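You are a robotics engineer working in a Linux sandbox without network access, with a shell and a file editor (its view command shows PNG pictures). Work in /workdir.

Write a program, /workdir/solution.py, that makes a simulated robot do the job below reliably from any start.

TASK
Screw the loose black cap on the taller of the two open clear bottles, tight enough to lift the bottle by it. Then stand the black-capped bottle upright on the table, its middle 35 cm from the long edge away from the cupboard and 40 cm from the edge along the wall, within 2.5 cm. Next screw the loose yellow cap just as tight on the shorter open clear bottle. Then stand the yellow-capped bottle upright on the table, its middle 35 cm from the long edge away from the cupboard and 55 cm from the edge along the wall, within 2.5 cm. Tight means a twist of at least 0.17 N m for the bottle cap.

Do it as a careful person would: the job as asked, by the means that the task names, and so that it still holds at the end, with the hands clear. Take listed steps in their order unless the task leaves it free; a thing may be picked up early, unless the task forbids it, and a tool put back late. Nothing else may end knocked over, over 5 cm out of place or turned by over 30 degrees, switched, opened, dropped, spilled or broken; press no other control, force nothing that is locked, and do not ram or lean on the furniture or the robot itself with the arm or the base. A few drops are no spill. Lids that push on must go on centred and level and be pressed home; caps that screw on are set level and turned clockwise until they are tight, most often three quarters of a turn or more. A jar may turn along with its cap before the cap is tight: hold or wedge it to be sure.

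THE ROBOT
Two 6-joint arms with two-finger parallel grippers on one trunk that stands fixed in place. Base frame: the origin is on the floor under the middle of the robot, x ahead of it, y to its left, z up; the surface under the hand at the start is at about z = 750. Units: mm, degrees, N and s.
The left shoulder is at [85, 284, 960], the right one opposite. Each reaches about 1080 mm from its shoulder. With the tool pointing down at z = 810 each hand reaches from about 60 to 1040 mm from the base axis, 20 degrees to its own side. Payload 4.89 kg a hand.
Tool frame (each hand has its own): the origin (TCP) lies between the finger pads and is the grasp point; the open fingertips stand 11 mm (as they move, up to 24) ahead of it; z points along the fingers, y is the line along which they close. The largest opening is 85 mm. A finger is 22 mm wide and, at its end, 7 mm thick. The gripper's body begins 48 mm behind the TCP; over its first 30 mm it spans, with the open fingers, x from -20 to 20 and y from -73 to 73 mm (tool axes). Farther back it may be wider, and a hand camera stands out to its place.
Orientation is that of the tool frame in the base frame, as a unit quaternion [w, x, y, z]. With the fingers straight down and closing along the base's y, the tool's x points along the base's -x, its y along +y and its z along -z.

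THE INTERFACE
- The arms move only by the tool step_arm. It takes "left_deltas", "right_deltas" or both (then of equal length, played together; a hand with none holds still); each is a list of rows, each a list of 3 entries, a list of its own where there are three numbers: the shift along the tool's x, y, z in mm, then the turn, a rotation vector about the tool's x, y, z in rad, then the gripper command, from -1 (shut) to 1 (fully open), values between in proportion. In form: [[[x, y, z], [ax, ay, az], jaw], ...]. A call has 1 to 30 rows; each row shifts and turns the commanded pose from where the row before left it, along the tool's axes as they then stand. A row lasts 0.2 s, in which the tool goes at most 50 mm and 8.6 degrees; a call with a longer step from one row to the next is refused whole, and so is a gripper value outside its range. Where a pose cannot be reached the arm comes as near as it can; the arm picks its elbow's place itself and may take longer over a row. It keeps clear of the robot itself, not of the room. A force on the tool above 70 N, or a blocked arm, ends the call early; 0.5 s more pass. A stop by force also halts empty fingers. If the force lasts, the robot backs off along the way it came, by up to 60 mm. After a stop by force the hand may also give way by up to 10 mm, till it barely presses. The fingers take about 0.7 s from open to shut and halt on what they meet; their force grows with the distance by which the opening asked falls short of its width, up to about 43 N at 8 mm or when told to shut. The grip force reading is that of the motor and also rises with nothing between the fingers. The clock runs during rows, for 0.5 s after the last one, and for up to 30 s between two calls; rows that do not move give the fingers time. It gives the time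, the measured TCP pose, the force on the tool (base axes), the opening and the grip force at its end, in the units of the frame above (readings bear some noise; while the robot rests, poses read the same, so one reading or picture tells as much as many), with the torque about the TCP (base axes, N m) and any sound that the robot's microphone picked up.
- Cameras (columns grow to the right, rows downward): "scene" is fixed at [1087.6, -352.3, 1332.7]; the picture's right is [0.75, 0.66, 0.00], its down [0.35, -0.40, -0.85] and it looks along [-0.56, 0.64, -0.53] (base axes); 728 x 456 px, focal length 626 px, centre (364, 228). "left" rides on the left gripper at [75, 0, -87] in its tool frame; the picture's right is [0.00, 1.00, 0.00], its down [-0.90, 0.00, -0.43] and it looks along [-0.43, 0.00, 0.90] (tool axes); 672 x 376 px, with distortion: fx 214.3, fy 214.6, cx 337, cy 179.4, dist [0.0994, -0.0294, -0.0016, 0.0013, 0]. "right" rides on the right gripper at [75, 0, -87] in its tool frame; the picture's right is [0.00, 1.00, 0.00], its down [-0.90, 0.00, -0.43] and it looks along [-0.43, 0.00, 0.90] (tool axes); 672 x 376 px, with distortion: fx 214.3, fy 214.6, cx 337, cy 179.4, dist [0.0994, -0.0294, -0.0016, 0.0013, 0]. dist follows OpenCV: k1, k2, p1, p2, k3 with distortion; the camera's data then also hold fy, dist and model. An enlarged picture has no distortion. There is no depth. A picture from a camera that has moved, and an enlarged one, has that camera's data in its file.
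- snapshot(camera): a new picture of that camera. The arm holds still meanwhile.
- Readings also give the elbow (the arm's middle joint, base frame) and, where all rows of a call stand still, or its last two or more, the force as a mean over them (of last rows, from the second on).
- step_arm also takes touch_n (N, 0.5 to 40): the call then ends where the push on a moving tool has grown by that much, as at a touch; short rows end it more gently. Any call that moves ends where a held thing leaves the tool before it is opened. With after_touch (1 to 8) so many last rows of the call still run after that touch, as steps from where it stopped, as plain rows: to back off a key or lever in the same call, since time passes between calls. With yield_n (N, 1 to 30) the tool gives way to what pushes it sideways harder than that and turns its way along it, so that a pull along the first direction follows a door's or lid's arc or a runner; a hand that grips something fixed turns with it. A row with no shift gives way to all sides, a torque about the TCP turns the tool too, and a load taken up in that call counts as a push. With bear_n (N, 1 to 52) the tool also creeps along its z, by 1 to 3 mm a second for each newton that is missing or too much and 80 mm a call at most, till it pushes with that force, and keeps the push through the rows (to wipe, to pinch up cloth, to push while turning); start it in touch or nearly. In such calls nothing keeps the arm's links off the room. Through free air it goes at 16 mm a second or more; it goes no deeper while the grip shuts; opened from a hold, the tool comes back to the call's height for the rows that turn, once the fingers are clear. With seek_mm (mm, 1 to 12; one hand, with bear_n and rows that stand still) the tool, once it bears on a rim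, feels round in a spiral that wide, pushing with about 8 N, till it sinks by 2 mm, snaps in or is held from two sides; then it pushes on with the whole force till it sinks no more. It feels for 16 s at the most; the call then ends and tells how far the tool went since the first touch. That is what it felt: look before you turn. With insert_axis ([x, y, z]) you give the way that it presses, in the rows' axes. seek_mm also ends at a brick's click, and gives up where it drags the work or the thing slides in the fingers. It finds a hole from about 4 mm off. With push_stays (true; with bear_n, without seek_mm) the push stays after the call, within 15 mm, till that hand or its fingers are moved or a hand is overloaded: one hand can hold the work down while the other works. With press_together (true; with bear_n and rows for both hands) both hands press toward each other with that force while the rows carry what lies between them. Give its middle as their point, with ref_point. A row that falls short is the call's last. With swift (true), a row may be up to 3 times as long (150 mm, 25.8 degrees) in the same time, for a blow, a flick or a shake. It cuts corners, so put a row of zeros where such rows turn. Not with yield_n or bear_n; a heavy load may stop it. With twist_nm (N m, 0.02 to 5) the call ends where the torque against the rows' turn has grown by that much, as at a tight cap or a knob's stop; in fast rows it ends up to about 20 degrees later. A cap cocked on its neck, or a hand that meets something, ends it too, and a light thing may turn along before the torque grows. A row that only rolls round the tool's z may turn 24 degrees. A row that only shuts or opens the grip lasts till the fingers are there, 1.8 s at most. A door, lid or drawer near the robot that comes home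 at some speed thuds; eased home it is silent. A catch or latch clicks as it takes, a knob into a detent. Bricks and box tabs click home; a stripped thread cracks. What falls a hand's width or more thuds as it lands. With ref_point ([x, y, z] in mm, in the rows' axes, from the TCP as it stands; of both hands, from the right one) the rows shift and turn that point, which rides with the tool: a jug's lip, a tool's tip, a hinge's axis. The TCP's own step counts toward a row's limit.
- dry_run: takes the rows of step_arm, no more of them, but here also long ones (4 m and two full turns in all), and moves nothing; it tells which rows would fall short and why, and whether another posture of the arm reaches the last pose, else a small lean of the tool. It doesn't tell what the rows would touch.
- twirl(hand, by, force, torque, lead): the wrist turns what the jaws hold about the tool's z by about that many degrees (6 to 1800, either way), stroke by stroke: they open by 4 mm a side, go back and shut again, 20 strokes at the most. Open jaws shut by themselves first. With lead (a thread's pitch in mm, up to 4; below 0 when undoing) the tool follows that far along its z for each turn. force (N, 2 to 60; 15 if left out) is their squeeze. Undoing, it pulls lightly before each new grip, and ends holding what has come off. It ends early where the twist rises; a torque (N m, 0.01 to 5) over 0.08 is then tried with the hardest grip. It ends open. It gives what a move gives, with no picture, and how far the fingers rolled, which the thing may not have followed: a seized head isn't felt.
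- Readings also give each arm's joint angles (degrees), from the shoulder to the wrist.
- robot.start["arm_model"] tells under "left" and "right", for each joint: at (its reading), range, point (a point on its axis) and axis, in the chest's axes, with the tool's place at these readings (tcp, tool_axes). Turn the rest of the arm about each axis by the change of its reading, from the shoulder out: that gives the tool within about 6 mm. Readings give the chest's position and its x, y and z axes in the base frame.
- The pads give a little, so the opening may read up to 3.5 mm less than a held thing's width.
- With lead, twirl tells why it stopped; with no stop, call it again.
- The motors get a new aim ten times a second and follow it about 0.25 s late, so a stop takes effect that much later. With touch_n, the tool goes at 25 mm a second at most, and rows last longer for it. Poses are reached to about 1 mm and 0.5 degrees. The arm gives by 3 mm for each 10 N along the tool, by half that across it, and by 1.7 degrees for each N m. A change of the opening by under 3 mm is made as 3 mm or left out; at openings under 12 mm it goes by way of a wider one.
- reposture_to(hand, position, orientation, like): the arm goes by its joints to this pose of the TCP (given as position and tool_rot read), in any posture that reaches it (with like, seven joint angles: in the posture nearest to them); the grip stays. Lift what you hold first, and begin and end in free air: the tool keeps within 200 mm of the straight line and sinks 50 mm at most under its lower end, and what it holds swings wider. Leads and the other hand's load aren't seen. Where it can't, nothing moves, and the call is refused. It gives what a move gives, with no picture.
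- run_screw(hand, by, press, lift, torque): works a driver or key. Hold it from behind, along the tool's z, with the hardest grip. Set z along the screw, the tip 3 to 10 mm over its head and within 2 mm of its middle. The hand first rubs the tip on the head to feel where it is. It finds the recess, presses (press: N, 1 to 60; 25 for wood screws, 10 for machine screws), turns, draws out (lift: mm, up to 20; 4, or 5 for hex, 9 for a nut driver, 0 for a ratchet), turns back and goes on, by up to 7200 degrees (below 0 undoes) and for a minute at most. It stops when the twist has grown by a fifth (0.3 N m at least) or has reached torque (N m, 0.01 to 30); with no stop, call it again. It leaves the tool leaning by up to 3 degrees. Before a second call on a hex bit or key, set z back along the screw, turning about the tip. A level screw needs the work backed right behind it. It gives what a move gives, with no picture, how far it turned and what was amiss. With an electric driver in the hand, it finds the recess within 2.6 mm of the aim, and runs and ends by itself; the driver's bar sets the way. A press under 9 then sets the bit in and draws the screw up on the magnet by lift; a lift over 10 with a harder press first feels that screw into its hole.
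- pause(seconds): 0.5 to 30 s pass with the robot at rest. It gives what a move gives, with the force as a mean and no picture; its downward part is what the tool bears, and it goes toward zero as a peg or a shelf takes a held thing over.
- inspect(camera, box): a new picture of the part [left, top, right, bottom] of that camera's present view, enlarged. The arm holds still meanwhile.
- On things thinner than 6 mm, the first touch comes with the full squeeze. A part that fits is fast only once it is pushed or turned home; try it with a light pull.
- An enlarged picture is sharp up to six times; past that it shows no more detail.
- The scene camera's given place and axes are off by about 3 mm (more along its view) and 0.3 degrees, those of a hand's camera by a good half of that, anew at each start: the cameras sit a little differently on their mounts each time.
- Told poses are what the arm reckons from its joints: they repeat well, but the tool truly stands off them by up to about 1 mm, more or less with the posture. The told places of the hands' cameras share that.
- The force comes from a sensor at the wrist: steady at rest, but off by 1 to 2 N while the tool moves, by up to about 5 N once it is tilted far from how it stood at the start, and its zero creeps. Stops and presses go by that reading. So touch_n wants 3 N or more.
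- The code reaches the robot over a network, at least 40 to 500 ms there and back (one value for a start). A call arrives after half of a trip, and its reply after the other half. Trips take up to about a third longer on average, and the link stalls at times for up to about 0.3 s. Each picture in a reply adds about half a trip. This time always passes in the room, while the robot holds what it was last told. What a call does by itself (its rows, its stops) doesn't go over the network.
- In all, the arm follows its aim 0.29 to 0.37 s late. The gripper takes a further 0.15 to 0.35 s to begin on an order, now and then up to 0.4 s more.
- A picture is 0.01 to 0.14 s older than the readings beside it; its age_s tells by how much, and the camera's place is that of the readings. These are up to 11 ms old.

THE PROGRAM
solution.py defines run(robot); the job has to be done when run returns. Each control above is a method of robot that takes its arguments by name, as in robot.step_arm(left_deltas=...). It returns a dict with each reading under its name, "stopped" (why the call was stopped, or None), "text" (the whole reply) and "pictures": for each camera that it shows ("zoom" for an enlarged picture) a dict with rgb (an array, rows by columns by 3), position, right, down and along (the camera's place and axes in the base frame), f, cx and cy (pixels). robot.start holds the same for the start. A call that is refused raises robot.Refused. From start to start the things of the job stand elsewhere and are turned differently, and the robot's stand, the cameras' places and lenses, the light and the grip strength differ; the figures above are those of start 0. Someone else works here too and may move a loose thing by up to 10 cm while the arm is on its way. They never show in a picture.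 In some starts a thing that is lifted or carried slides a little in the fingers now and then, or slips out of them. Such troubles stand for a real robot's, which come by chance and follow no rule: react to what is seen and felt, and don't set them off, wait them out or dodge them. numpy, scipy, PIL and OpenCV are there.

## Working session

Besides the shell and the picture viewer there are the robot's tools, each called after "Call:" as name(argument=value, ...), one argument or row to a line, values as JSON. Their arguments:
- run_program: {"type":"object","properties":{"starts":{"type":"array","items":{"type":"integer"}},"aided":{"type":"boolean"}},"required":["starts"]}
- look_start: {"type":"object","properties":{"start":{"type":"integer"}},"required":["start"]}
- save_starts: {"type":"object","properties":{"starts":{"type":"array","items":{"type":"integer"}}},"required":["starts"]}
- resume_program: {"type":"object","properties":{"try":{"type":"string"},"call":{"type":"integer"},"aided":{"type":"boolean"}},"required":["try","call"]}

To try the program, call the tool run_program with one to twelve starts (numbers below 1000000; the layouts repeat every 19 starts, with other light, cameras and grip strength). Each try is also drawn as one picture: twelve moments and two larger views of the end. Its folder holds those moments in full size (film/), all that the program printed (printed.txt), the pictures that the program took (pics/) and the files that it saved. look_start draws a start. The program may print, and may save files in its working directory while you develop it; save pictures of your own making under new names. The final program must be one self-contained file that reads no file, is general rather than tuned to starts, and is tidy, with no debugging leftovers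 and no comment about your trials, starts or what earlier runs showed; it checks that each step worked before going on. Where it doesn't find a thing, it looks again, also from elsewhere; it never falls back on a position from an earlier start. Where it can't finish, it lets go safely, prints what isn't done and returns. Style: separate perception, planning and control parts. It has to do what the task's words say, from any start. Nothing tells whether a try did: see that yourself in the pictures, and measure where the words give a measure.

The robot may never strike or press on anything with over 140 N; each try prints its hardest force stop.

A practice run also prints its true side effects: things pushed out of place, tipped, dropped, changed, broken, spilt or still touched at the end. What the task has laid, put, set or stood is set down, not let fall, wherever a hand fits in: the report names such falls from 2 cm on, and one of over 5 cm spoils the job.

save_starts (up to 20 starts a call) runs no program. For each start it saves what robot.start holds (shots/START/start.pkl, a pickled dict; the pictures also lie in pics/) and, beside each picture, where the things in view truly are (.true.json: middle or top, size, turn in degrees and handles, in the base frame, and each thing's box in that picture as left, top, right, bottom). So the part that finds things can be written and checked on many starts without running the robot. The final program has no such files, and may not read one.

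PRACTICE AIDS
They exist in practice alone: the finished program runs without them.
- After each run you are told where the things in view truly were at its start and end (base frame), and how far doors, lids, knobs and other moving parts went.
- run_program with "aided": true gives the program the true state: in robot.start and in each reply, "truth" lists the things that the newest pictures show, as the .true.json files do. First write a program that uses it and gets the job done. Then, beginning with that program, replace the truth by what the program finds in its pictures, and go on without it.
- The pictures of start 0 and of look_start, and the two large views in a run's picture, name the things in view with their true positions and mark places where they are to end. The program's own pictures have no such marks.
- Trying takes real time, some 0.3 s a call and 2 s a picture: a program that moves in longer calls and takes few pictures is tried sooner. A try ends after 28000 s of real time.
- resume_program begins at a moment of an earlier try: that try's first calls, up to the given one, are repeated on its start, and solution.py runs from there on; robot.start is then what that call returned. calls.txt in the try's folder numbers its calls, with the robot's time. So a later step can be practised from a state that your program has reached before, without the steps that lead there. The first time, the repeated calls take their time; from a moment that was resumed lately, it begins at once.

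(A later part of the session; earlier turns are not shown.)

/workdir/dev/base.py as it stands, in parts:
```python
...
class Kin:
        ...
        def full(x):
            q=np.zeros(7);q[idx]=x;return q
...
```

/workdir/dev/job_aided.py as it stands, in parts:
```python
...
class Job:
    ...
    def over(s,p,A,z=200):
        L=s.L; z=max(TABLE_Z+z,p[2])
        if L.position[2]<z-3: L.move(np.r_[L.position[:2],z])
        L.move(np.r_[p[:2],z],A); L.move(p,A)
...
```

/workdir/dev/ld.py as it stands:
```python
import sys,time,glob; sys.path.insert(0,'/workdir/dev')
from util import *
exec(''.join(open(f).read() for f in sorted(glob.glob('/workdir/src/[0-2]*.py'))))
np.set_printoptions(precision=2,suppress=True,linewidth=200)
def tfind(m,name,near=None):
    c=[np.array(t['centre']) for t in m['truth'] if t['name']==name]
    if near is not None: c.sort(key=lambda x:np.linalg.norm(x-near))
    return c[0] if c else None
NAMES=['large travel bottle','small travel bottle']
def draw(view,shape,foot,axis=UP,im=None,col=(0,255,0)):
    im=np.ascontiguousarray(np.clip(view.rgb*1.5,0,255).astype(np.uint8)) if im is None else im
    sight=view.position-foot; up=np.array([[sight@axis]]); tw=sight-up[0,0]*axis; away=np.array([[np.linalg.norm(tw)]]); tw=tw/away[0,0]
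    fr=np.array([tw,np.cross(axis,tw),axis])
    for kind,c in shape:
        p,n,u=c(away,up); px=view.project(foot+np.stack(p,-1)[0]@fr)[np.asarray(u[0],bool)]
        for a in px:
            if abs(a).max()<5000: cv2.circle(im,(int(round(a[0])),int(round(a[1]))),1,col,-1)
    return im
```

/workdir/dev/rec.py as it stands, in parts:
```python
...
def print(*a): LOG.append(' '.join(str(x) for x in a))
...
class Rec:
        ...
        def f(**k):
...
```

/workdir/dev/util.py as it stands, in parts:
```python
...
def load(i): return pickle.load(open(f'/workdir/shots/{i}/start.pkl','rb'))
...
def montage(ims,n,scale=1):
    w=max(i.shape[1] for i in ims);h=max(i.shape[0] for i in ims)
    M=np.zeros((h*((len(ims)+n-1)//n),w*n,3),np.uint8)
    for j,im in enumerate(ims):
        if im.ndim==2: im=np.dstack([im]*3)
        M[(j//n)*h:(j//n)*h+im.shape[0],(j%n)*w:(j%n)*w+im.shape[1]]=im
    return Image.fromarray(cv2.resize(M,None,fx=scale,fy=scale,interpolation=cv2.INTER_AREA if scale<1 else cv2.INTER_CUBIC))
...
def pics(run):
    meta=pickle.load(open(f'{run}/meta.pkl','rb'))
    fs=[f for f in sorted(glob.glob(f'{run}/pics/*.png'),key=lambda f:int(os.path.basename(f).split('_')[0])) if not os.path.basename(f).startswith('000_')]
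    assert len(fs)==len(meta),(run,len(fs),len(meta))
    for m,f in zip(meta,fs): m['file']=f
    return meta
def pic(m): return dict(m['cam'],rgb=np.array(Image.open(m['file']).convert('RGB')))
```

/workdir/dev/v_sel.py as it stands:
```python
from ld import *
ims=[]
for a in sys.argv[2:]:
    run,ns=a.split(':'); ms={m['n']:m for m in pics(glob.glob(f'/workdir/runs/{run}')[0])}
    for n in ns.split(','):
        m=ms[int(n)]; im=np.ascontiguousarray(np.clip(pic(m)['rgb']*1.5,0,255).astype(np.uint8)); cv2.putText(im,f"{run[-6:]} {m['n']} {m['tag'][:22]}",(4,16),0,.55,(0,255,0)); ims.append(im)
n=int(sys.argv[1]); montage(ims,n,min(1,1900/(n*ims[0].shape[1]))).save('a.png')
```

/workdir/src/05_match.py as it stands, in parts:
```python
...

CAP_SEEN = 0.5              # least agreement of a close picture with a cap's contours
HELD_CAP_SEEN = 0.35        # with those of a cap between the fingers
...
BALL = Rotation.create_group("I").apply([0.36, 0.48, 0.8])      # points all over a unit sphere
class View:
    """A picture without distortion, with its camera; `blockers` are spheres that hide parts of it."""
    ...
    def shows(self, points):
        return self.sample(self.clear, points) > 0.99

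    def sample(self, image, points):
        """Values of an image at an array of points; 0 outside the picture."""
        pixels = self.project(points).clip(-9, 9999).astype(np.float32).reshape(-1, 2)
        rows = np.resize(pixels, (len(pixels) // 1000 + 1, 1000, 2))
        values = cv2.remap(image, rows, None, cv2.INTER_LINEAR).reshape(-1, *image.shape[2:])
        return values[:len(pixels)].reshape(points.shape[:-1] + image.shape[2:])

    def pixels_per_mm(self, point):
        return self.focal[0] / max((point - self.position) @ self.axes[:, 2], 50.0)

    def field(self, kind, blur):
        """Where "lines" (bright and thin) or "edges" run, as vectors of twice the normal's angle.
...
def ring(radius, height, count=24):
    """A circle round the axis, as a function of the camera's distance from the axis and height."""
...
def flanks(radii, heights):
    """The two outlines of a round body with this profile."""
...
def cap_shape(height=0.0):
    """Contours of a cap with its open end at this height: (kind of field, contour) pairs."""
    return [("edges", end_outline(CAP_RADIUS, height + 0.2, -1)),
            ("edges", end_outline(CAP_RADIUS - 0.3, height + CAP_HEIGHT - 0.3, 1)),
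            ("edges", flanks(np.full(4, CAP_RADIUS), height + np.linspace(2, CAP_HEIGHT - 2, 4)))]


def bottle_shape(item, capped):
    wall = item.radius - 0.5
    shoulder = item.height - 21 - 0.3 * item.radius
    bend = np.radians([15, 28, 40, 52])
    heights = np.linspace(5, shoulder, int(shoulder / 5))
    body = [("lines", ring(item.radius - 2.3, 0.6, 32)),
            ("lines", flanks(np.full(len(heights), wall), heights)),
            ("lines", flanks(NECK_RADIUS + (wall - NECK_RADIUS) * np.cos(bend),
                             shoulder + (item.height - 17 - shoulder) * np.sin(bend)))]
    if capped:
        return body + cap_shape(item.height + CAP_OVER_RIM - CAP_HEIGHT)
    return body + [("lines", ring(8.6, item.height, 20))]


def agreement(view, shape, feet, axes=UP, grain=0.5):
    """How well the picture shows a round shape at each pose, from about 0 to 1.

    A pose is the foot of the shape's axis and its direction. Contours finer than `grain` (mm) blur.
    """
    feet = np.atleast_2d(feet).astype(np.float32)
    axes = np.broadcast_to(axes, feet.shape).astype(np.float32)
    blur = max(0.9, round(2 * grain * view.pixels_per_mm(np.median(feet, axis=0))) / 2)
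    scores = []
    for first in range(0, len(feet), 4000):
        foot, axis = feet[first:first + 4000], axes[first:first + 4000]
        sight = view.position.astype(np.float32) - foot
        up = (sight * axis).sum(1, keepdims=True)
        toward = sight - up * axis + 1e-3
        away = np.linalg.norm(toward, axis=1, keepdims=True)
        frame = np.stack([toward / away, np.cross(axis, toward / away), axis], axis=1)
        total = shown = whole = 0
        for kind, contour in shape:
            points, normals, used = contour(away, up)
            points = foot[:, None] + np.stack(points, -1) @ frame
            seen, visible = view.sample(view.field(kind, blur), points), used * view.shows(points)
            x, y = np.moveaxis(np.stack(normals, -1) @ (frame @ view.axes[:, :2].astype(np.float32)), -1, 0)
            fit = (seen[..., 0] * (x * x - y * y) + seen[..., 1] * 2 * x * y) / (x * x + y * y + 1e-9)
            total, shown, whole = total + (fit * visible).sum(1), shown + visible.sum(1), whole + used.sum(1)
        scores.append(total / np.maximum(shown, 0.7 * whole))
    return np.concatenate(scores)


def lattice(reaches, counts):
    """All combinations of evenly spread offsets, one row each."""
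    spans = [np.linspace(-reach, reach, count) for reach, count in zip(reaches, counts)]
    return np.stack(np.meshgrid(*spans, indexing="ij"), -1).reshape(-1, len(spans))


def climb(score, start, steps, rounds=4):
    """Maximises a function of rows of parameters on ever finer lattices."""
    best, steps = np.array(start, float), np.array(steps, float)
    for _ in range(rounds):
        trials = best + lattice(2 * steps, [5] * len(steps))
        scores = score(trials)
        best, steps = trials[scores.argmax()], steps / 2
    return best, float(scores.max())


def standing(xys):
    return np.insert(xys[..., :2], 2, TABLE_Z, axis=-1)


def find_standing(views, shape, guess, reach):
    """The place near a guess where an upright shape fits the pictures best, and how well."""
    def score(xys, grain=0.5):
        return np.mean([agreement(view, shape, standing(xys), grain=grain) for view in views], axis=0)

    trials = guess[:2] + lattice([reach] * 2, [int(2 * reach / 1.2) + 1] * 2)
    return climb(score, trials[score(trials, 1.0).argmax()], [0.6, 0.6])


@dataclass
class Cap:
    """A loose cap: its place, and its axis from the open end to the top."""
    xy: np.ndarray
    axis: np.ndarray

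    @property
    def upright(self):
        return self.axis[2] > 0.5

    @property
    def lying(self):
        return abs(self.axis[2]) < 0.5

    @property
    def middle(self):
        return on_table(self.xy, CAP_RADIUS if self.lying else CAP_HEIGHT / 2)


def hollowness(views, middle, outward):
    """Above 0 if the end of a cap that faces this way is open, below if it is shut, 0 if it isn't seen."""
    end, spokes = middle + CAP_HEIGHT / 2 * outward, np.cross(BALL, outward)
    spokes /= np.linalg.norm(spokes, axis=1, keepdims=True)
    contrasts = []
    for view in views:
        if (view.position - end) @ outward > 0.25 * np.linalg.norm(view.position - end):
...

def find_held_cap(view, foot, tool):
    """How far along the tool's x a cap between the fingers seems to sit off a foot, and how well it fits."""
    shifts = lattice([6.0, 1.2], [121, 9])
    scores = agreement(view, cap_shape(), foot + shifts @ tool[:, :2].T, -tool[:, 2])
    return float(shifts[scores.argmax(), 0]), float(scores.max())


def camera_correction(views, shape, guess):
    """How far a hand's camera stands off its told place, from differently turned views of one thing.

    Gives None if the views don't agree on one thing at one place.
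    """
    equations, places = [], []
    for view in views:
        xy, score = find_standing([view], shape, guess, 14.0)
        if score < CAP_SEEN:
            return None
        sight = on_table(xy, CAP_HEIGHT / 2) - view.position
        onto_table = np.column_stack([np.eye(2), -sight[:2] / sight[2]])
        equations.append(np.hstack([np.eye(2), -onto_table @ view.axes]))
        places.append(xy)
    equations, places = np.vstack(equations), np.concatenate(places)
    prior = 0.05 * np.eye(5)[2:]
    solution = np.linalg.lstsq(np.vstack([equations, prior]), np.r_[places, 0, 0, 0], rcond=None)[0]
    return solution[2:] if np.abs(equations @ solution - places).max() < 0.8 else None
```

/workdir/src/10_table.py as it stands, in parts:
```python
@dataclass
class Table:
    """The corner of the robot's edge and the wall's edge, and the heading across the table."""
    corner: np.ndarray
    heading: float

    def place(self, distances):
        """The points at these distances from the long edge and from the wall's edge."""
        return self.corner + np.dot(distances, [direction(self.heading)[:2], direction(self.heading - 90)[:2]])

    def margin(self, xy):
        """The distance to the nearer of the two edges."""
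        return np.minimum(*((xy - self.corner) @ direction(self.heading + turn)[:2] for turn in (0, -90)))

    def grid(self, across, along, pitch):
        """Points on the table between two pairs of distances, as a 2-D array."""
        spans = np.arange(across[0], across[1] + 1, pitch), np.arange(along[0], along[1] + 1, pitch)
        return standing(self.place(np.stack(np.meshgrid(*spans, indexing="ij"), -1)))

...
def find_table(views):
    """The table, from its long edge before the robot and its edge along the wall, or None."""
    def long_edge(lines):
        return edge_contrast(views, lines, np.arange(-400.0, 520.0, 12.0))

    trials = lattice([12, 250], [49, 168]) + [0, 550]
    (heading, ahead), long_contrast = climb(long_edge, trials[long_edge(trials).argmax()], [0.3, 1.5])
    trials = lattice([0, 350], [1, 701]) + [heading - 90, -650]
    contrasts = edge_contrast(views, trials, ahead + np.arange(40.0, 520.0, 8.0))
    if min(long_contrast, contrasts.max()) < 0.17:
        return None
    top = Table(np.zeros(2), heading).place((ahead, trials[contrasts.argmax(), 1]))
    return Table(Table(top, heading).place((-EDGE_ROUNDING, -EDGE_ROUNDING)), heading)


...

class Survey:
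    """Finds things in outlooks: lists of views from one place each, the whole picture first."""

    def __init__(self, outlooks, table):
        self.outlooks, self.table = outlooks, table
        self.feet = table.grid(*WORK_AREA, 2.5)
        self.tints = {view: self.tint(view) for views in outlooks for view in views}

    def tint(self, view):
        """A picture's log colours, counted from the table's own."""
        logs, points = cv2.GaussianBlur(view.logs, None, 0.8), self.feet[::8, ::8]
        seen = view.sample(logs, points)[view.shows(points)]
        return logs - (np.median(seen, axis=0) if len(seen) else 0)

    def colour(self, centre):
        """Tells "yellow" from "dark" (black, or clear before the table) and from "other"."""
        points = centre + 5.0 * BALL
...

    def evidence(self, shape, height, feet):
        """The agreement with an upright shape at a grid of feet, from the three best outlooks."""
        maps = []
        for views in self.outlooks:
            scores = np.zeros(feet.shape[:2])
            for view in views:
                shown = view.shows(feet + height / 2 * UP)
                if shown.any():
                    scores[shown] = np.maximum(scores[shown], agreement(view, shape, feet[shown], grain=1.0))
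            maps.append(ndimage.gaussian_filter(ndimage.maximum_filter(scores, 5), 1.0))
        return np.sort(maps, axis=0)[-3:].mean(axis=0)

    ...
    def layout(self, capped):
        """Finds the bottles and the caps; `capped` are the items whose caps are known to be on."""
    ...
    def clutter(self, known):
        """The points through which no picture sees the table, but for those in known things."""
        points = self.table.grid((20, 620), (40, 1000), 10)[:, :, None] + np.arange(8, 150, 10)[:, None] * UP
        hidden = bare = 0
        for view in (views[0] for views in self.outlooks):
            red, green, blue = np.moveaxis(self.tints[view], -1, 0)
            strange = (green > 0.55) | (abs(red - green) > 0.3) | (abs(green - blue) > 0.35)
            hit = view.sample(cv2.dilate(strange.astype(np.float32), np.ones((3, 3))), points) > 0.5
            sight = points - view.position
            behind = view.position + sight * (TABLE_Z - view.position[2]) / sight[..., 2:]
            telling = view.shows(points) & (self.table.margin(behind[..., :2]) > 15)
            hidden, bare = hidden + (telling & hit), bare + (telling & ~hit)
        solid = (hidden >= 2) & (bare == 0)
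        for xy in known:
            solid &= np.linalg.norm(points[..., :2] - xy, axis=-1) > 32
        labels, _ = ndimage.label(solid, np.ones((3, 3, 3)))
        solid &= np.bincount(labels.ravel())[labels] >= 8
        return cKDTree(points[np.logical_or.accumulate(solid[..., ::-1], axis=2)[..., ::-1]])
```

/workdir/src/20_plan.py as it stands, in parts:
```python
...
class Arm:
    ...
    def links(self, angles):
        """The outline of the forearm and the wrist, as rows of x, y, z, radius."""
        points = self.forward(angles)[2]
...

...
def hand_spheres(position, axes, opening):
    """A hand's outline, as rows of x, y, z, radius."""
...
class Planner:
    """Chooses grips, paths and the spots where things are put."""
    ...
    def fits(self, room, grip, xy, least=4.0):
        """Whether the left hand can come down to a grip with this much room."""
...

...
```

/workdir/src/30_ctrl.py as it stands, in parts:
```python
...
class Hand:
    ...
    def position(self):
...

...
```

View /workdir/runs/011_start126/film.png

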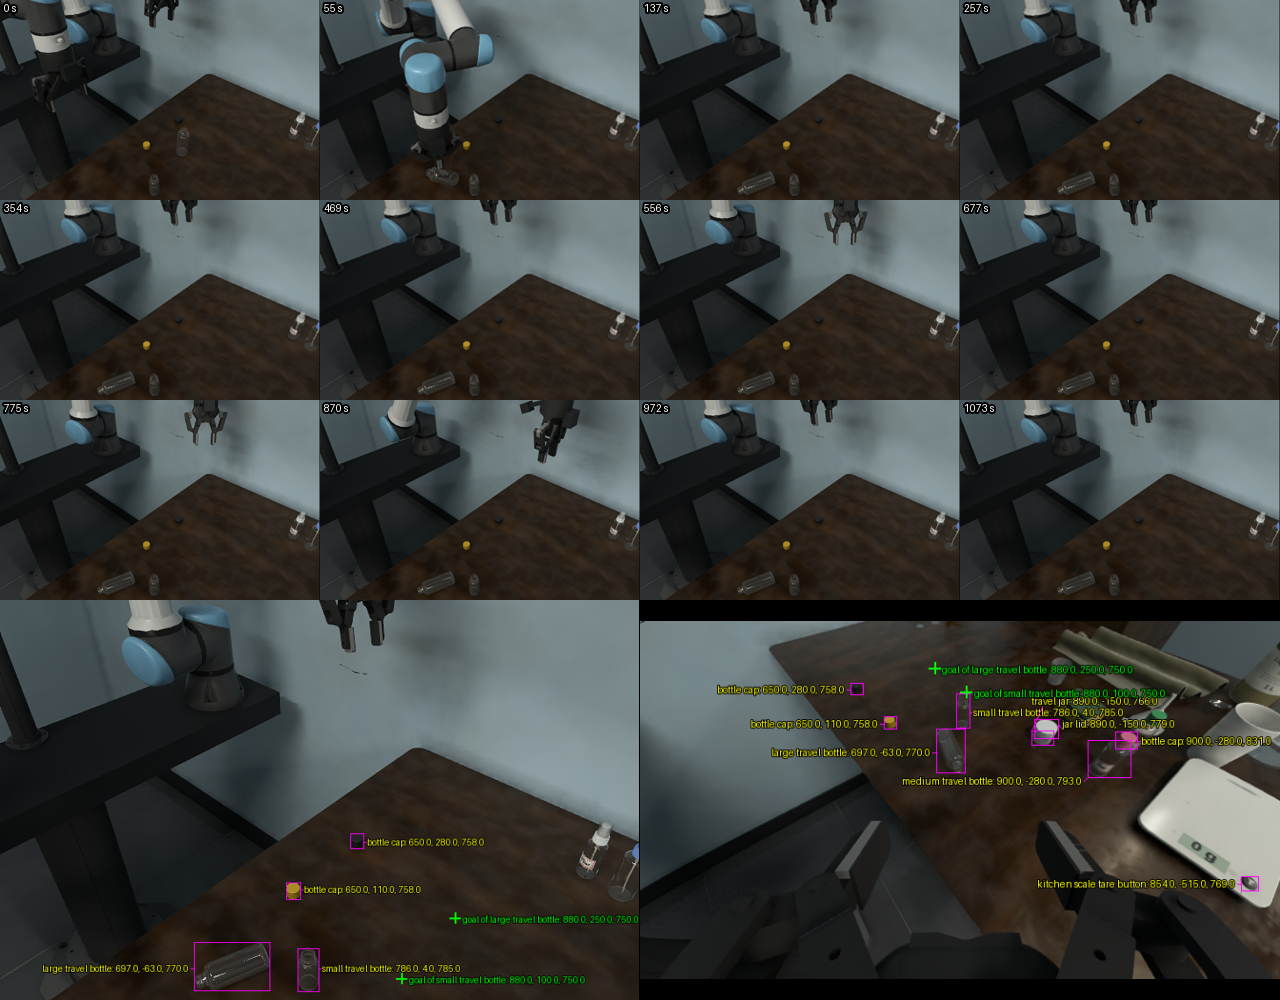

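```bash
cd /workdir/dev; python3 - <<'EOF'
from ld import *
ms=[m for m in pics('/workdir/runs/011_start126') if 36<m['n']<=56]
print([(m['n'],m['camera'],m['kind']) for m in ms]); print([t for t in ms[-1]['truth'] if 'large' in t['name']])
EOF
python3 v_sel.py 3 011_start126:43,44,45,46,47,48,49,50,51,53,54,55 || true
```

```text
[(43, 'left', 'left'), (44, 'left', 'zoom'), (45, 'left', 'zoom'), (46, 'right', 'right'), (47, 'right', 'zoom'), (48, 'right', 'zoom'), (49, 'scene', 'scene'), (50, 'scene', 'zoom'), (51, 'scene', 'zoom'), (53, 'left', 'left'), (54, 'left', 'zoom'), (55, 'left', 'zoom')]
[{'name': 'large travel bottle', 'centre': [697.0, -63.0, 770.0], 'size': [40.0, 40.0, 106.0], 'yaw': 159.0, 'tilt': 90, 'foot_top_z': [742.0, 798.0]}]
```

View /workdir/dev/a.png

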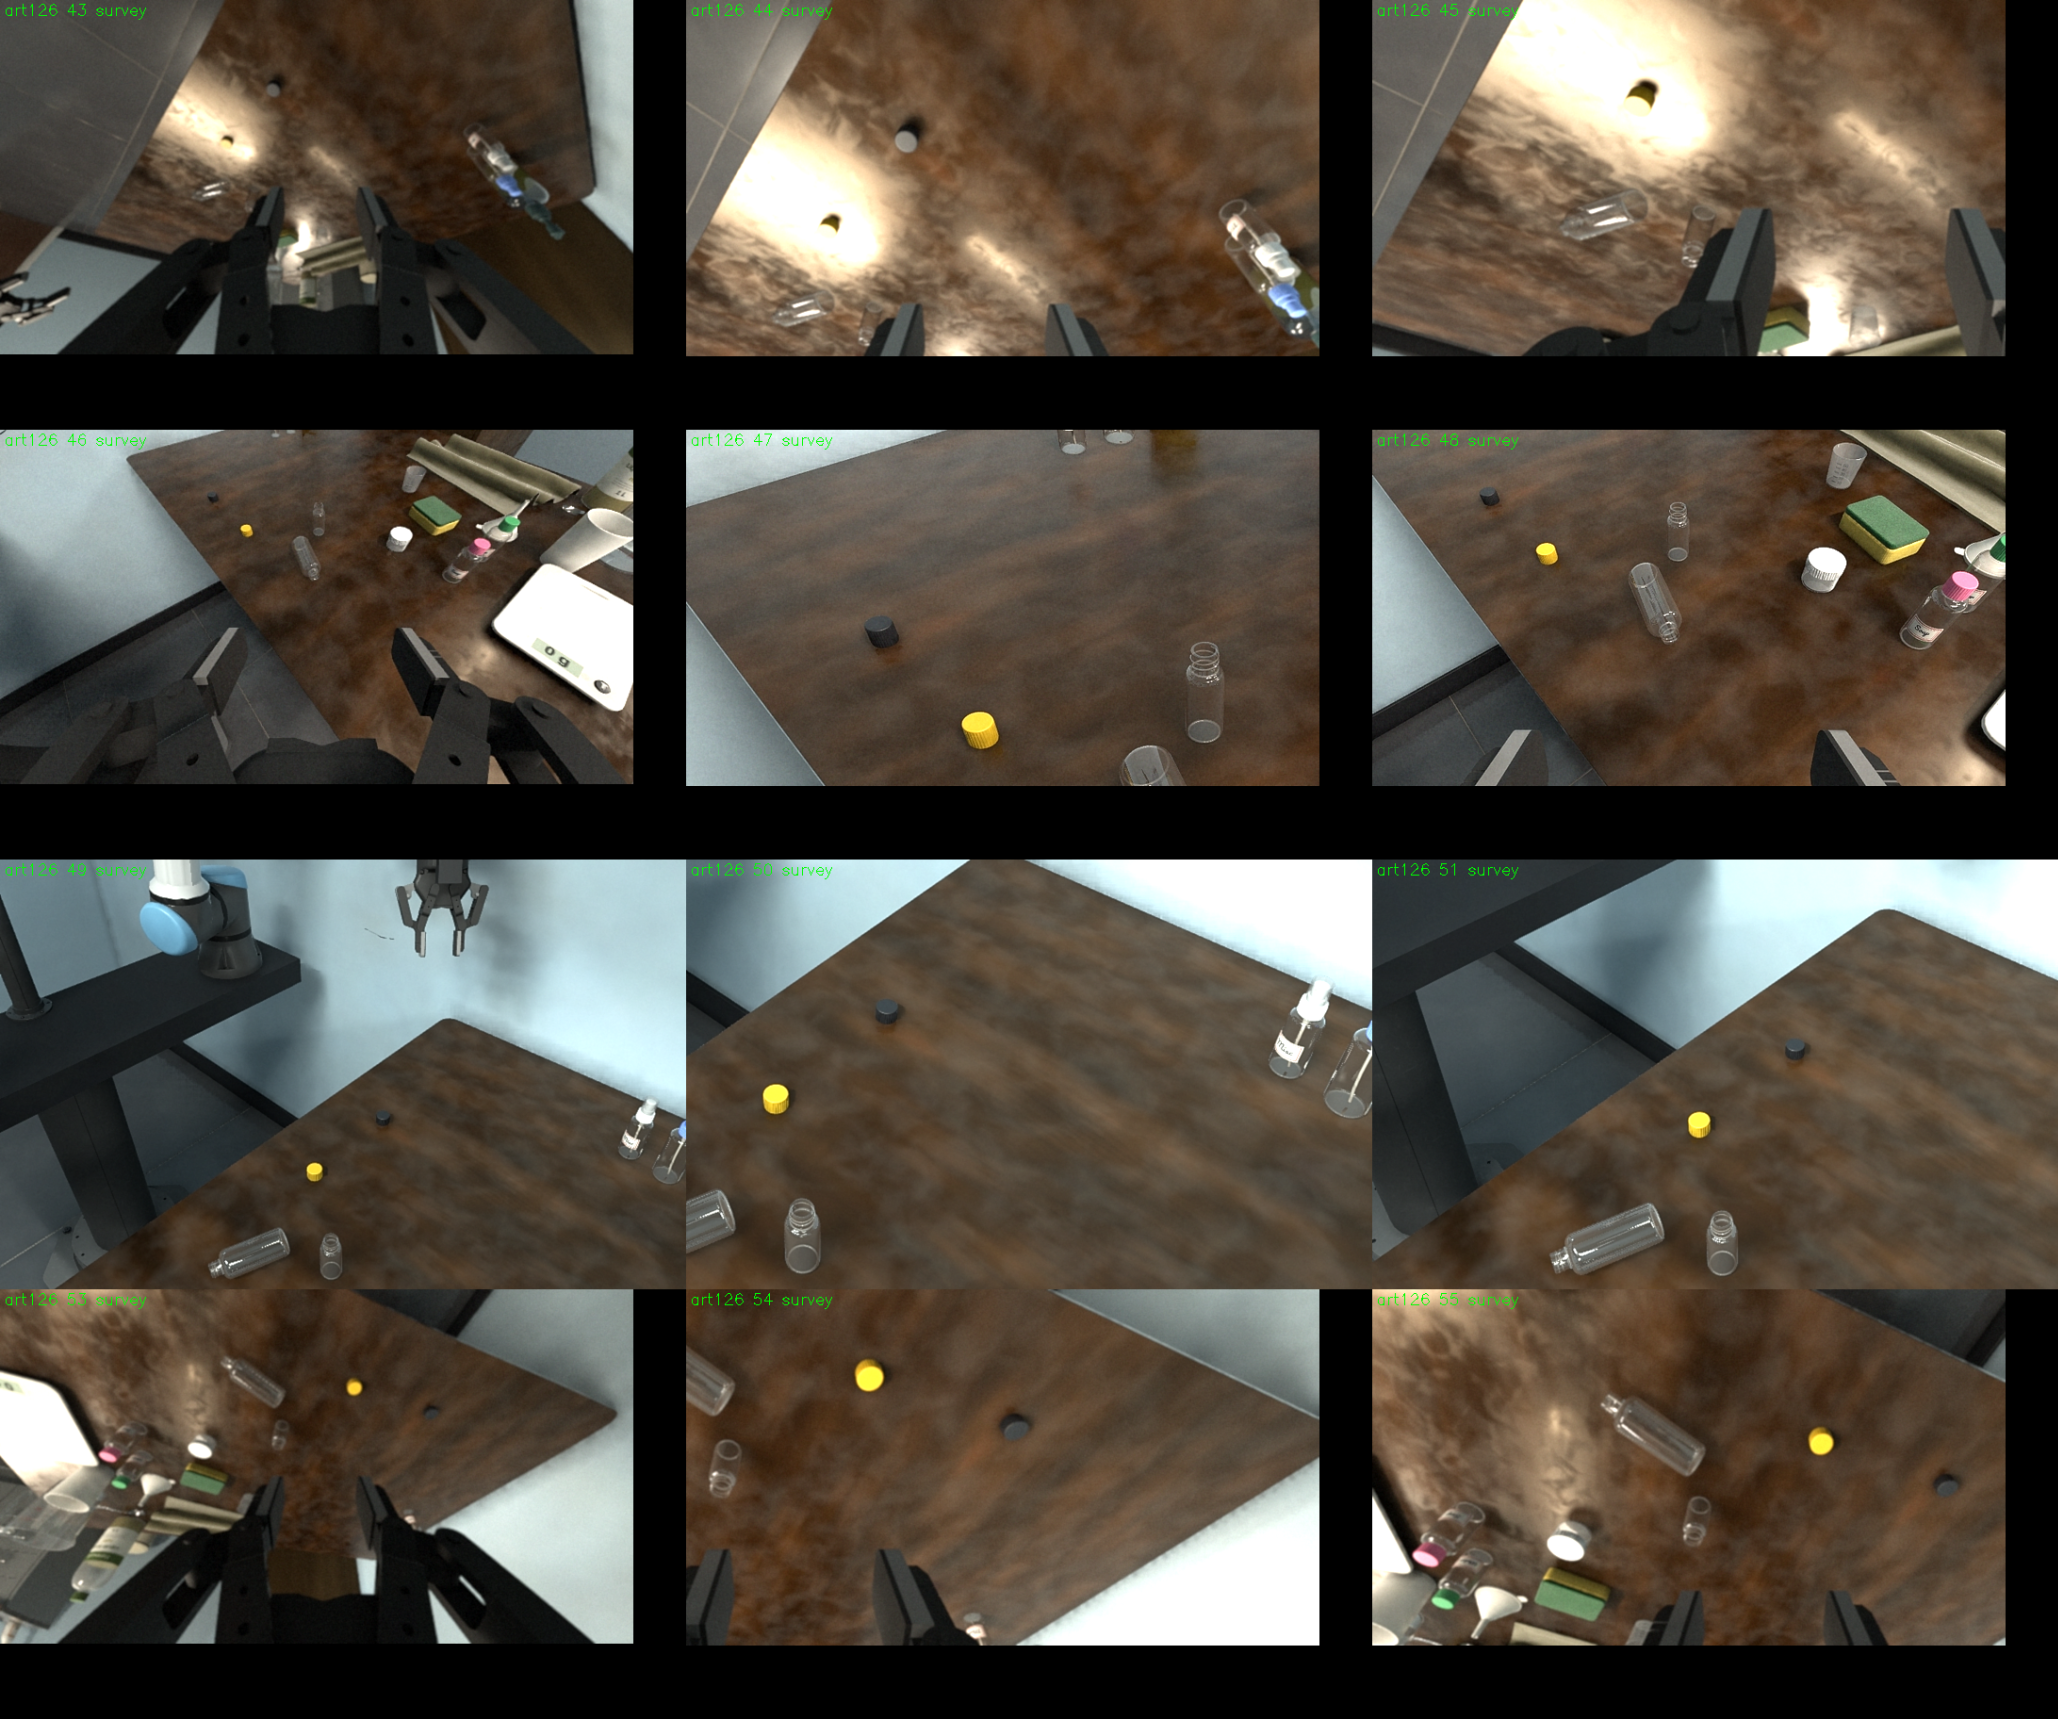

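```bash
cd /workdir; rm -rf dev/src_v2; cp -r src dev/src_v2
cat > src/00_head.py <<'EOF'
"""Screws the black and the yellow cap on two clear bottles and stands them at their places.

The right hand holds a bottle from the side. The left hand works from above: it carries the
bottles, fetches the caps, turns them, and rights what has fallen over. Units: mm, degrees, N, N m.
"""
from contextlib import suppress
from dataclasses import dataclass, field, replace
from itertools import product, takewhile

import cv2
import numpy as np
from scipy import ndimage
from scipy.spatial import cKDTree
from scipy.spatial.transform import Rotation

TABLE_Z = 750.0
EDGE_ROUNDING = 3.0         # the flat top ends this far short of the table's edges
WORK_AREA = ((20, 500), (130, 870))     # where the left hand reaches, from the long and the wall's edge
UP = np.array([0.0, 0.0, 1.0])

CAP_RADIUS = 12.0
CAP_HEIGHT = 16.0
NECK_RADIUS = 9.5
NECK_HEIGHT = 15.0
THREAD_PITCH = 3.2
SEAT_DEPTH = 9.5            # a cap sinks this far over the neck before its thread bears
CAP_OVER_RIM = 4.0          # top of a tight cap over the bottle's rim


class Setback(Exception):
    """A step did not work out; the job looks at the table again and plans anew."""


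def direction(heading):
    """The level unit vector with this heading."""
    angle = np.radians(heading)
    return np.stack([np.cos(angle), np.sin(angle), np.zeros_like(angle)], axis=-1)


def heading_of(vector):
    return float(np.degrees(np.arctan2(vector[1], vector[0])))


def wrapped(angle):
    return (angle + 180.0) % 360.0 - 180.0


def on_table(xy, height=0.0):
    """The point or points at this height over the table."""
    return np.insert(np.asarray(xy, float)[..., :2], 2, TABLE_Z + height, axis=-1)


def raised(position, height):
    """The position, at least at this height."""
    return np.r_[position[:2], max(position[2], height)]


def apart(a, b):
    """Level distance between two points."""
    return float(np.hypot(a[0] - b[0], a[1] - b[1]))


def top_axes(heading, lean=0.0):
    """Tool axes with the fingers down, leaning toward the heading; the camera is behind."""
    ahead = direction(heading)
    z = ahead * np.sin(np.radians(lean)) - UP * np.cos(np.radians(lean))
    y = np.cross(UP, ahead)
    return np.column_stack([np.cross(y, z), y, z])


def side_axes(heading, dip):
    """Tool axes with the fingers toward the heading, dipping; the camera is on top."""
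    return top_axes(heading + 180.0, dip - 90.0)


EOF
python3 - <<'EOF'
s=open('/workdir/src/05_match.py').read()
a=s.index('CAP_SEEN = 0.5'); b=s.index('BALL = ')
s=s[:a]+'''CAP_SEEN = 0.5              # least agreement of a picture with a cap's contours
HELD_CAP_SEEN = 0.35        # with those of a cap between the fingers
BOTTLE_SEEN = 0.24          # and with those of a clear bottle
HOLLOW_CONTRAST = 0.2       # a cap's open end is darker within than at its rim by this much (log)
'''+s[b:]
a=s.index('def bottle_shape'); b=s.index('def agreement')
s=s[:a]+'''def bottle_shape(radius, height, capped):
    wall, shoulder, bend = radius - 0.5, height - 21 - 0.3 * radius, np.radians([15, 28, 40, 52])
    heights = np.linspace(5, shoulder, int(shoulder / 5))
    body = [("lines", ring(radius - 2.3, 0.6, 32)),
            ("lines", flanks(np.full(len(heights), wall), heights)),
            ("lines", flanks(NECK_RADIUS + (wall - NECK_RADIUS) * np.cos(bend),
                             shoulder + (height - 17 - shoulder) * np.sin(bend)))]
    if capped:
        return body + cap_shape(height + CAP_OVER_RIM - CAP_HEIGHT)
    return body + [("lines", ring(NECK_RADIUS - 0.9, height, 20))]


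'''+s[b:]
a=s.index('def standing('); b=s.index('def find_held_cap')
s=s[:a]+'''def find_standing(views, shape, guess, reach):
    """How well an upright shape fits the views near a guess, at best, and where."""
    def score(xys, grain=0.5):
        return np.mean([agreement(view, shape, on_table(xys), grain=grain) for view in views], axis=0)

    trials = guess + lattice([reach] * 2, [int(2 * reach / 1.2) + 1] * 2)
    return climb(score, trials[score(trials, 1.0).argmax()], [0.6, 0.6])


def find_lying(views, thing, reach):
    """How well a thing on its side fits the views near its last place, at best, where and along which axis."""
    def score(poses, grain=0.5):
        axes = direction(poses[:, 2])
        feet = on_table(poses, thing.radius) - thing.length / 2 * axes
        return np.mean([agreement(view, thing.shape, feet, axes, grain) for view in views], axis=0)

    trials = np.r_[thing.xy, 0] + lattice([reach, reach, 176], [19, 19, 45])
    fit, pose = climb(score, trials[score(trials, 1.0).argmax()], [0.8, 0.8, 2.5])
    return fit, pose[:2], direction(pose[2])


def hollowness(views, middle, outward):
    """Above 0 if the end of a cap that faces this way is open, below if it is shut, 0 if it isn't seen."""
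    end, spokes = middle + CAP_HEIGHT / 2 * outward, np.cross(BALL, outward)
    spokes /= np.linalg.norm(spokes, axis=1, keepdims=True)
    contrasts = []
    for view in views:
        if (view.position - end) @ outward > 0.25 * np.linalg.norm(view.position - end):
            rim, within = (view.sample(view.logs, end + part * CAP_RADIUS * spokes) for part in (0.92, 0.65))
            contrasts.append(np.median((rim - within)[:, 1]) - HOLLOW_CONTRAST)
    return np.mean(contrasts) if contrasts else 0.0


'''+s[b:]
s=s.replace('''    """Maximises a function of rows of parameters on ever finer lattices."""''','''    """Maximises a function of rows of parameters on ever finer lattices; gives the value and the row."""''')
s=s.replace("    return best, float(scores.max())\n","    return float(scores.max()), best\n")
s=s.replace('''    """How far along the tool's x a cap between the fingers seems to sit off a foot, and how well it fits."""''','''    """How well a cap between the fingers fits the view, and how far off a foot along the tool's x it seems."""''')
s=s.replace("    return float(shifts[scores.argmax(), 0]), float(scores.max())","    return float(scores.max()), float(shifts[scores.argmax(), 0])")
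s=s.replace('''def camera_correction(views, shape, guess):
    """How far a hand's camera stands off its told place, from differently turned views of one thing.

    Gives None if the views don't agree on one thing at one place.''','''def camera_correction(views, guess):
    """How far a hand's camera stands off its told place, from differently turned views of a standing cap.

    Gives None if the views don't agree on one cap at one place.''')
s=s.replace('''        xy, score = find_standing([view], shape, guess, 14.0)
        if score < CAP_SEEN:''','''        fit, xy = find_standing([view], cap_shape(), guess, 14.0)
        if fit < CAP_SEEN:''')
s+='''@dataclass(eq=False)
class Thing:
    """A round thing: its place (None unless it is seen on the table) and its axis from foot to top."""
    name: str
    radius: float
    length: float
    xy: np.ndarray = None
    axis: np.ndarray = field(default_factory=UP.copy)

    @property
    def upright(self):
        return self.axis[2] > 0.5

    @property
    def lying(self):
        return abs(self.axis[2]) < 0.5

    @property
    def middle(self):
        return on_table(self.xy, self.radius if self.lying else self.length / 2)

    def columns(self):
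        """Upright columns that enclose it, as rows of x, y, radius, height."""
        if not self.lying:
            return [(*self.xy, self.radius, self.length)]
        spine = self.xy + np.linspace(-0.4, 0.4, 5)[:, None] * self.length * self.axis[:2]
        return [(*xy, self.radius, 2 * self.radius) for xy in spine]


@dataclass(eq=False)
class Cap(Thing):
    """A cap; its foot is its open end."""
    shade: str = ""
    least_fit = CAP_SEEN
    shape = cap_shape()

    def find(self, views, reach):
        """Takes the pose near the last one that fits the views best; tells whether it fits well."""
        fit, xy, axis = max((*find_standing(views, self.shape, self.xy, reach), UP),
                            find_lying(views, self, reach), key=lambda found: found[0])
        if fit > self.least_fit:
            self.xy, self.axis = xy, axis
            if hollowness(views, self.middle, axis) > hollowness(views, self.middle, -axis):
                self.axis = -axis
        return fit > self.least_fit


@dataclass(eq=False)
class Bottle(Thing):
    """A bottle with its cap, its place (from the long edge, from the wall's edge) and how far its job is."""
    hold_height: float = 0.0
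    cap: Cap = None
    place: tuple = ()
    capped: bool = False
    turned: float = 0.0
    tight: bool = False
    placed: bool = False
    misses: int = 0         # tries to cap it where it stands
    least_fit = BOTTLE_SEEN

    @property
    def shape(self):
        return bottle_shape(self.radius, self.length, self.capped)

    def columns(self):
        if self.lying:
            return super().columns()
        return [(*self.xy, self.radius, self.length - NECK_HEIGHT), (*self.xy, CAP_RADIUS, self.length + CAP_OVER_RIM)]

    def find(self, views, reach):
        """Takes the pose near the last one that fits the views best; tells whether it fits well."""
        if self.lying:
            fit, xy, axis = find_lying(views, self, reach)
        else:
            (fit, xy), axis = find_standing(views, self.shape, self.xy, reach), UP
        if fit > self.least_fit:
            self.xy, self.axis = xy, axis
        return fit > self.least_fit


def bottles_of_the_job():
    return [Bottle("taller bottle", 20.0, 105.5, hold_height=42.0, place=(350.0, 400.0),
                   cap=Cap("black cap", CAP_RADIUS, CAP_HEIGHT, shade="dark")),
            Bottle("shorter bottle", 14.5, 70.0, hold_height=28.0, place=(350.0, 550.0),
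                   cap=Cap("yellow cap", CAP_RADIUS, CAP_HEIGHT, shade="yellow"))]


'''
open('/workdir/src/05_match.py','w').write(s)

s=open('/workdir/src/10_table.py').read()
s=s.replace("return standing(self.place(","return on_table(self.place(")
s=s.replace("    (heading, ahead), long_contrast = climb(","    long_contrast, (heading, ahead) = climb(")
a=s.index('@dataclass\nclass Layout'); b=s.index('class Survey')
s=s[:a]+'''@dataclass
class Layout:
    """What is on the table: the bottles with their caps, and points in all other things."""
    table: Table
    bottles: list
    clutter: cKDTree = None

    def things(self, but=()):
        """The bottles and the loose caps that have been found."""
        both = self.bottles + [bottle.cap for bottle in self.bottles]
        return [thing for thing in both if thing.xy is not None and thing not in but]


'''+s[b:]
a=s.index('class Survey'); b=s.index('    def tint(')
s=s[:a]+'''class Survey:
    """Finds the things of a layout in outlooks: lists of views from one place each, the whole picture first."""

    def __init__(self, outlooks, layout):
        self.outlooks, self.layout = outlooks, layout
        self.grid = layout.table.grid(*WORK_AREA, 2.5)
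        self.tints = {view: self.tint(view) for views in outlooks for view in views}

'''+s[b:]
s=s.replace("self.feet[::8, ::8]","self.grid[::8, ::8]")
a=s.index('    def evidence('); b=s.index('        hidden = bare = 0')
s=s[:a]+'''    def evidence(self, thing, middles, axis):
        """The agreement with a thing along an axis at a grid of middles, from the three best outlooks."""
        maps, feet = [], middles - thing.length / 2 * axis
        for views in self.outlooks:
            scores = np.zeros(feet.shape[:2])
            for view in views:
                shown = view.shows(middles)
                if shown.any():
                    scores[shown] = np.maximum(scores[shown], agreement(view, thing.shape, feet[shown], axis, 1.0))
            maps.append(ndimage.gaussian_filter(ndimage.maximum_filter(scores, 5), 1.0))
        return np.sort(maps, axis=0)[-3:].mean(axis=0)

    def search(self, thing, shades, lying):
        """Gives a thing the likeliest free pose at which its top has one of these shades."""
        axes = direction(np.arange(0, 360, 10)) if lying else [UP]
        middles = self.grid + UP * (thing.radius if lying else thing.length / 2)
        maps = np.array([self.evidence(thing, middles, axis) for axis in axes])
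        scores = maps.max(axis=0)
        peaks = (scores == ndimage.maximum_filter(scores, 15)) & (scores > thing.least_fit)
        others = [column for other in self.layout.things() for column in other.columns()]
        for peak in np.argsort(-scores[peaks]):
            middle, axis = middles[peaks][peak], axes[maps.argmax(axis=0)[peaks][peak]]
            if (self.colour(middle + (thing.length / 2 - 6) * axis) in shades
                    and all(apart(middle, column) > column[2] + thing.radius - 8 for column in others)):
                thing.xy, thing.axis = middle[:2], axis
                return True
        return False

    def sees_cap_on(self, bottle):
        if bottle.xy is None or bottle.lying:
            return False
        near = bottle.xy + lattice([10, 10], [9, 9]).reshape(9, 9, 2)
        return self.evidence(bottle.cap, on_table(near, bottle.length - SEAT_DEPTH + CAP_HEIGHT / 2), UP).max() > CAP_SEEN

    def renew(self):
        """Looks for each thing standing and, failing that, on its neck or on its side."""
        bottles = self.layout.bottles
        for thing in self.layout.things():
            thing.xy = None
        for lying, bottle in product((False, True), bottles):
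            if bottle.xy is None:
                self.search(bottle, ("dark", bottle.cap.shade), lying)
        for bottle in bottles:
            cap = bottle.cap
            bottle.capped = bottle.tight or (not self.search(cap, [cap.shade], False) and self.sees_cap_on(bottle))
            if not bottle.capped and cap.xy is None:
                self.search(cap, [cap.shade], True)
        self.layout.clutter = self.clutter()

    def clutter(self):
        """The points through which no picture sees the table, but for those in the things found."""
        table = self.layout.table
        points = table.grid((20, 620), (40, 1000), 10)[:, :, None] + np.arange(8, 150, 10)[:, None] * UP
'''+s[b:]
s=s.replace("(self.table.margin(behind","(table.margin(behind")
s=s.replace('''        for xy in known:
            solid &= np.linalg.norm(points[..., :2] - xy, axis=-1) > 32
''','''        for thing in self.layout.things():
            for column in thing.columns():
                solid &= np.linalg.norm(points[..., :2] - column[:2], axis=-1) > 32
''')
open('/workdir/src/10_table.py','w').write(s)
EOF
cat > dev/t_fallen.py <<'EOF'
from ld import *
exec(open('/workdir/src/40_job.py').read().split('class Job')[0]) if 0 else None
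def views_of(run,ms,P):
    out=[]
    for m in ms:
        r=m['read']; B=[]
        for side,arm in (('left',P.top),('right',P.holder)):
            A=Rotation.from_quat(np.roll(r[side+'_tool_rot'],-1)).as_matrix()
            B+=[hand_spheres(np.array(r[side+'_position']),A,r[side+'_gripper_width']),arm.links(np.array(r[side+'_joint angles']))]
        out.append(View(pic(m),blockers=np.vstack(B)))
    return out
def surveys(run):
    ms=[m for m in pics(run) if m['tag']=='survey'][3:]
    return [ms[i:i+12] for i in range(0,len(ms),12)]
if __name__=='__main__':
  run='/workdir/runs/011_start126'; P=Planner(load(12))
  for ms in surveys(run)[1:4]:
    V=views_of(run,ms,P); L=Layout(Table(np.array([533.5,650.6]),-.26),bottles_of_the_job()); S=Survey([V[i:i+3] for i in range(0,12,3)],L)
    b=L.bottles[0]; t0=time.time(); axes=direction(np.arange(0,360,10)); mid=S.grid+UP*b.radius
    maps=np.array([S.evidence(b,mid,a) for a in axes]); sc=maps.max(0); pk=(sc==ndimage.maximum_filter(sc,15))&(sc>.12)
    print(round(time.time()-t0),[(f[:2].round().tolist(),int(h*10),round(float(s),2)) for s,f,h in sorted(zip(sc[pk],mid[pk],maps.argmax(0)[pk]),key=lambda a:-a[0])[:6]])
    i,j=np.unravel_index(sc.argmax(),sc.shape); print(maps[:,i-3:i+4,j-3:j+4].max((1,2)))
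    print('standing',S.evidence(b,S.grid+UP*b.length/2,UP).max())
EOF
cd dev; python3 t_fallen.py
```

```text
178 [([698.0, -63.0], 250, 0.28), ([1027.0, -144.0], 80, 0.24), ([584.0, 258.0], 0, 0.2), ([585.0, 373.0], 0, 0.2), ([584.0, 283.0], 0, 0.19), ([584.0, 135.0], 0, 0.18)]
[0.04 0.06 0.06 0.08 0.11 0.14 0.16 0.18 0.16 0.14 0.1  0.07 0.06 0.05 0.04 0.05 0.05 0.04 0.06 0.06 0.07 0.08 0.1  0.13 0.18 0.28 0.17 0.13 0.1  0.08 0.06 0.05 0.05 0.05 0.03 0.04]
standing 0.14776903073124426
171 [([695.0, -65.0], 250, 0.31), ([1030.0, -147.0], 80, 0.28), ([880.0, -116.0], 110, 0.2), ([860.0, -163.0], 200, 0.2), ([912.0, -216.0], 290, 0.19), ([980.0, -134.0], 80, 0.19)]
[0.04 0.06 0.06 0.08 0.12 0.19 0.18 0.19 0.16 0.11 0.1  0.07 0.05 0.04 0.03 0.03 0.04 0.05 0.06 0.06 0.07 0.09 0.11 0.17 0.2  0.31 0.19 0.13 0.1  0.08 0.07 0.04 0.03 0.04 0.03 0.05]
standing 0.18549300220132373
190 [([695.0, -60.0], 250, 0.31), ([1025.0, -157.0], 250, 0.21), ([977.0, -131.0], 70, 0.2), ([584.0, 113.0], 0, 0.19), ([584.0, 133.0], 0, 0.19), ([585.0, 368.0], 0, 0.19)]
[0.09 0.05 0.06 0.08 0.11 0.14 0.21 0.22 0.18 0.12 0.13 0.08 0.06 0.04 0.04 0.05 0.04 0.05 0.08 0.06 0.07 0.08 0.09 0.14 0.2  0.31 0.18 0.13 0.09 0.08 0.06 0.04 0.03 0.04 0.03 0.06]
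standing 0.1708695600842206
```

```bash
cd /workdir/dev; cat > t_glass.py <<'EOF'
from t_fallen import *
run='/workdir/runs/011_start126'; P=Planner(load(12)); ims=[]
for ms in surveys(run)[1:4]:
    V=views_of(run,ms,P); L=Layout(Table(np.array([533.5,650.6]),-.26),bottles_of_the_job()); S=Survey([V[i:i+3] for i in range(0,12,3)],L)
    mid=S.grid+UP*20; maps=[]
    for views in S.outlooks:
        sc=np.full(mid.shape[:2],np.nan)
        for v in views:
            k=v.pixels_per_mm(mid[96,148]); blue=cv2.GaussianBlur(v.logs[...,2],None,.8); n=2*int(2*k+1)+1
            th=cv2.morphologyEx(blue,cv2.MORPH_TOPHAT,np.ones((n,n),np.uint8)); e=cv2.GaussianBlur(th**2,None,4*k)**.5
            sh=v.shows(mid); s=v.sample(e,mid); s/=np.median(s[sh]); sc[sh]=s[sh]
        maps.append(sc)
    maps=np.array(maps); med=np.nanmedian(maps,0)
    ims+=[np.clip(np.nan_to_num(m)*50,0,255).astype(np.uint8) for m in list(maps)+[med]]
    print(np.nanmax(med[62:70,228:238]),np.mean(med>1.6),np.mean(med>2))
montage(ims,5,1.25).save('a.png')
EOF
python3 t_glass.py 2>&1 | grep -v Warn
```

```text
8.087899446487427 0.11088431813820415 0.06189703599030024
3.043328881263733 0.08593709111843827 0.051290103103574604
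8.871835947036743 0.08748975070218594 0.05149945046318103
```

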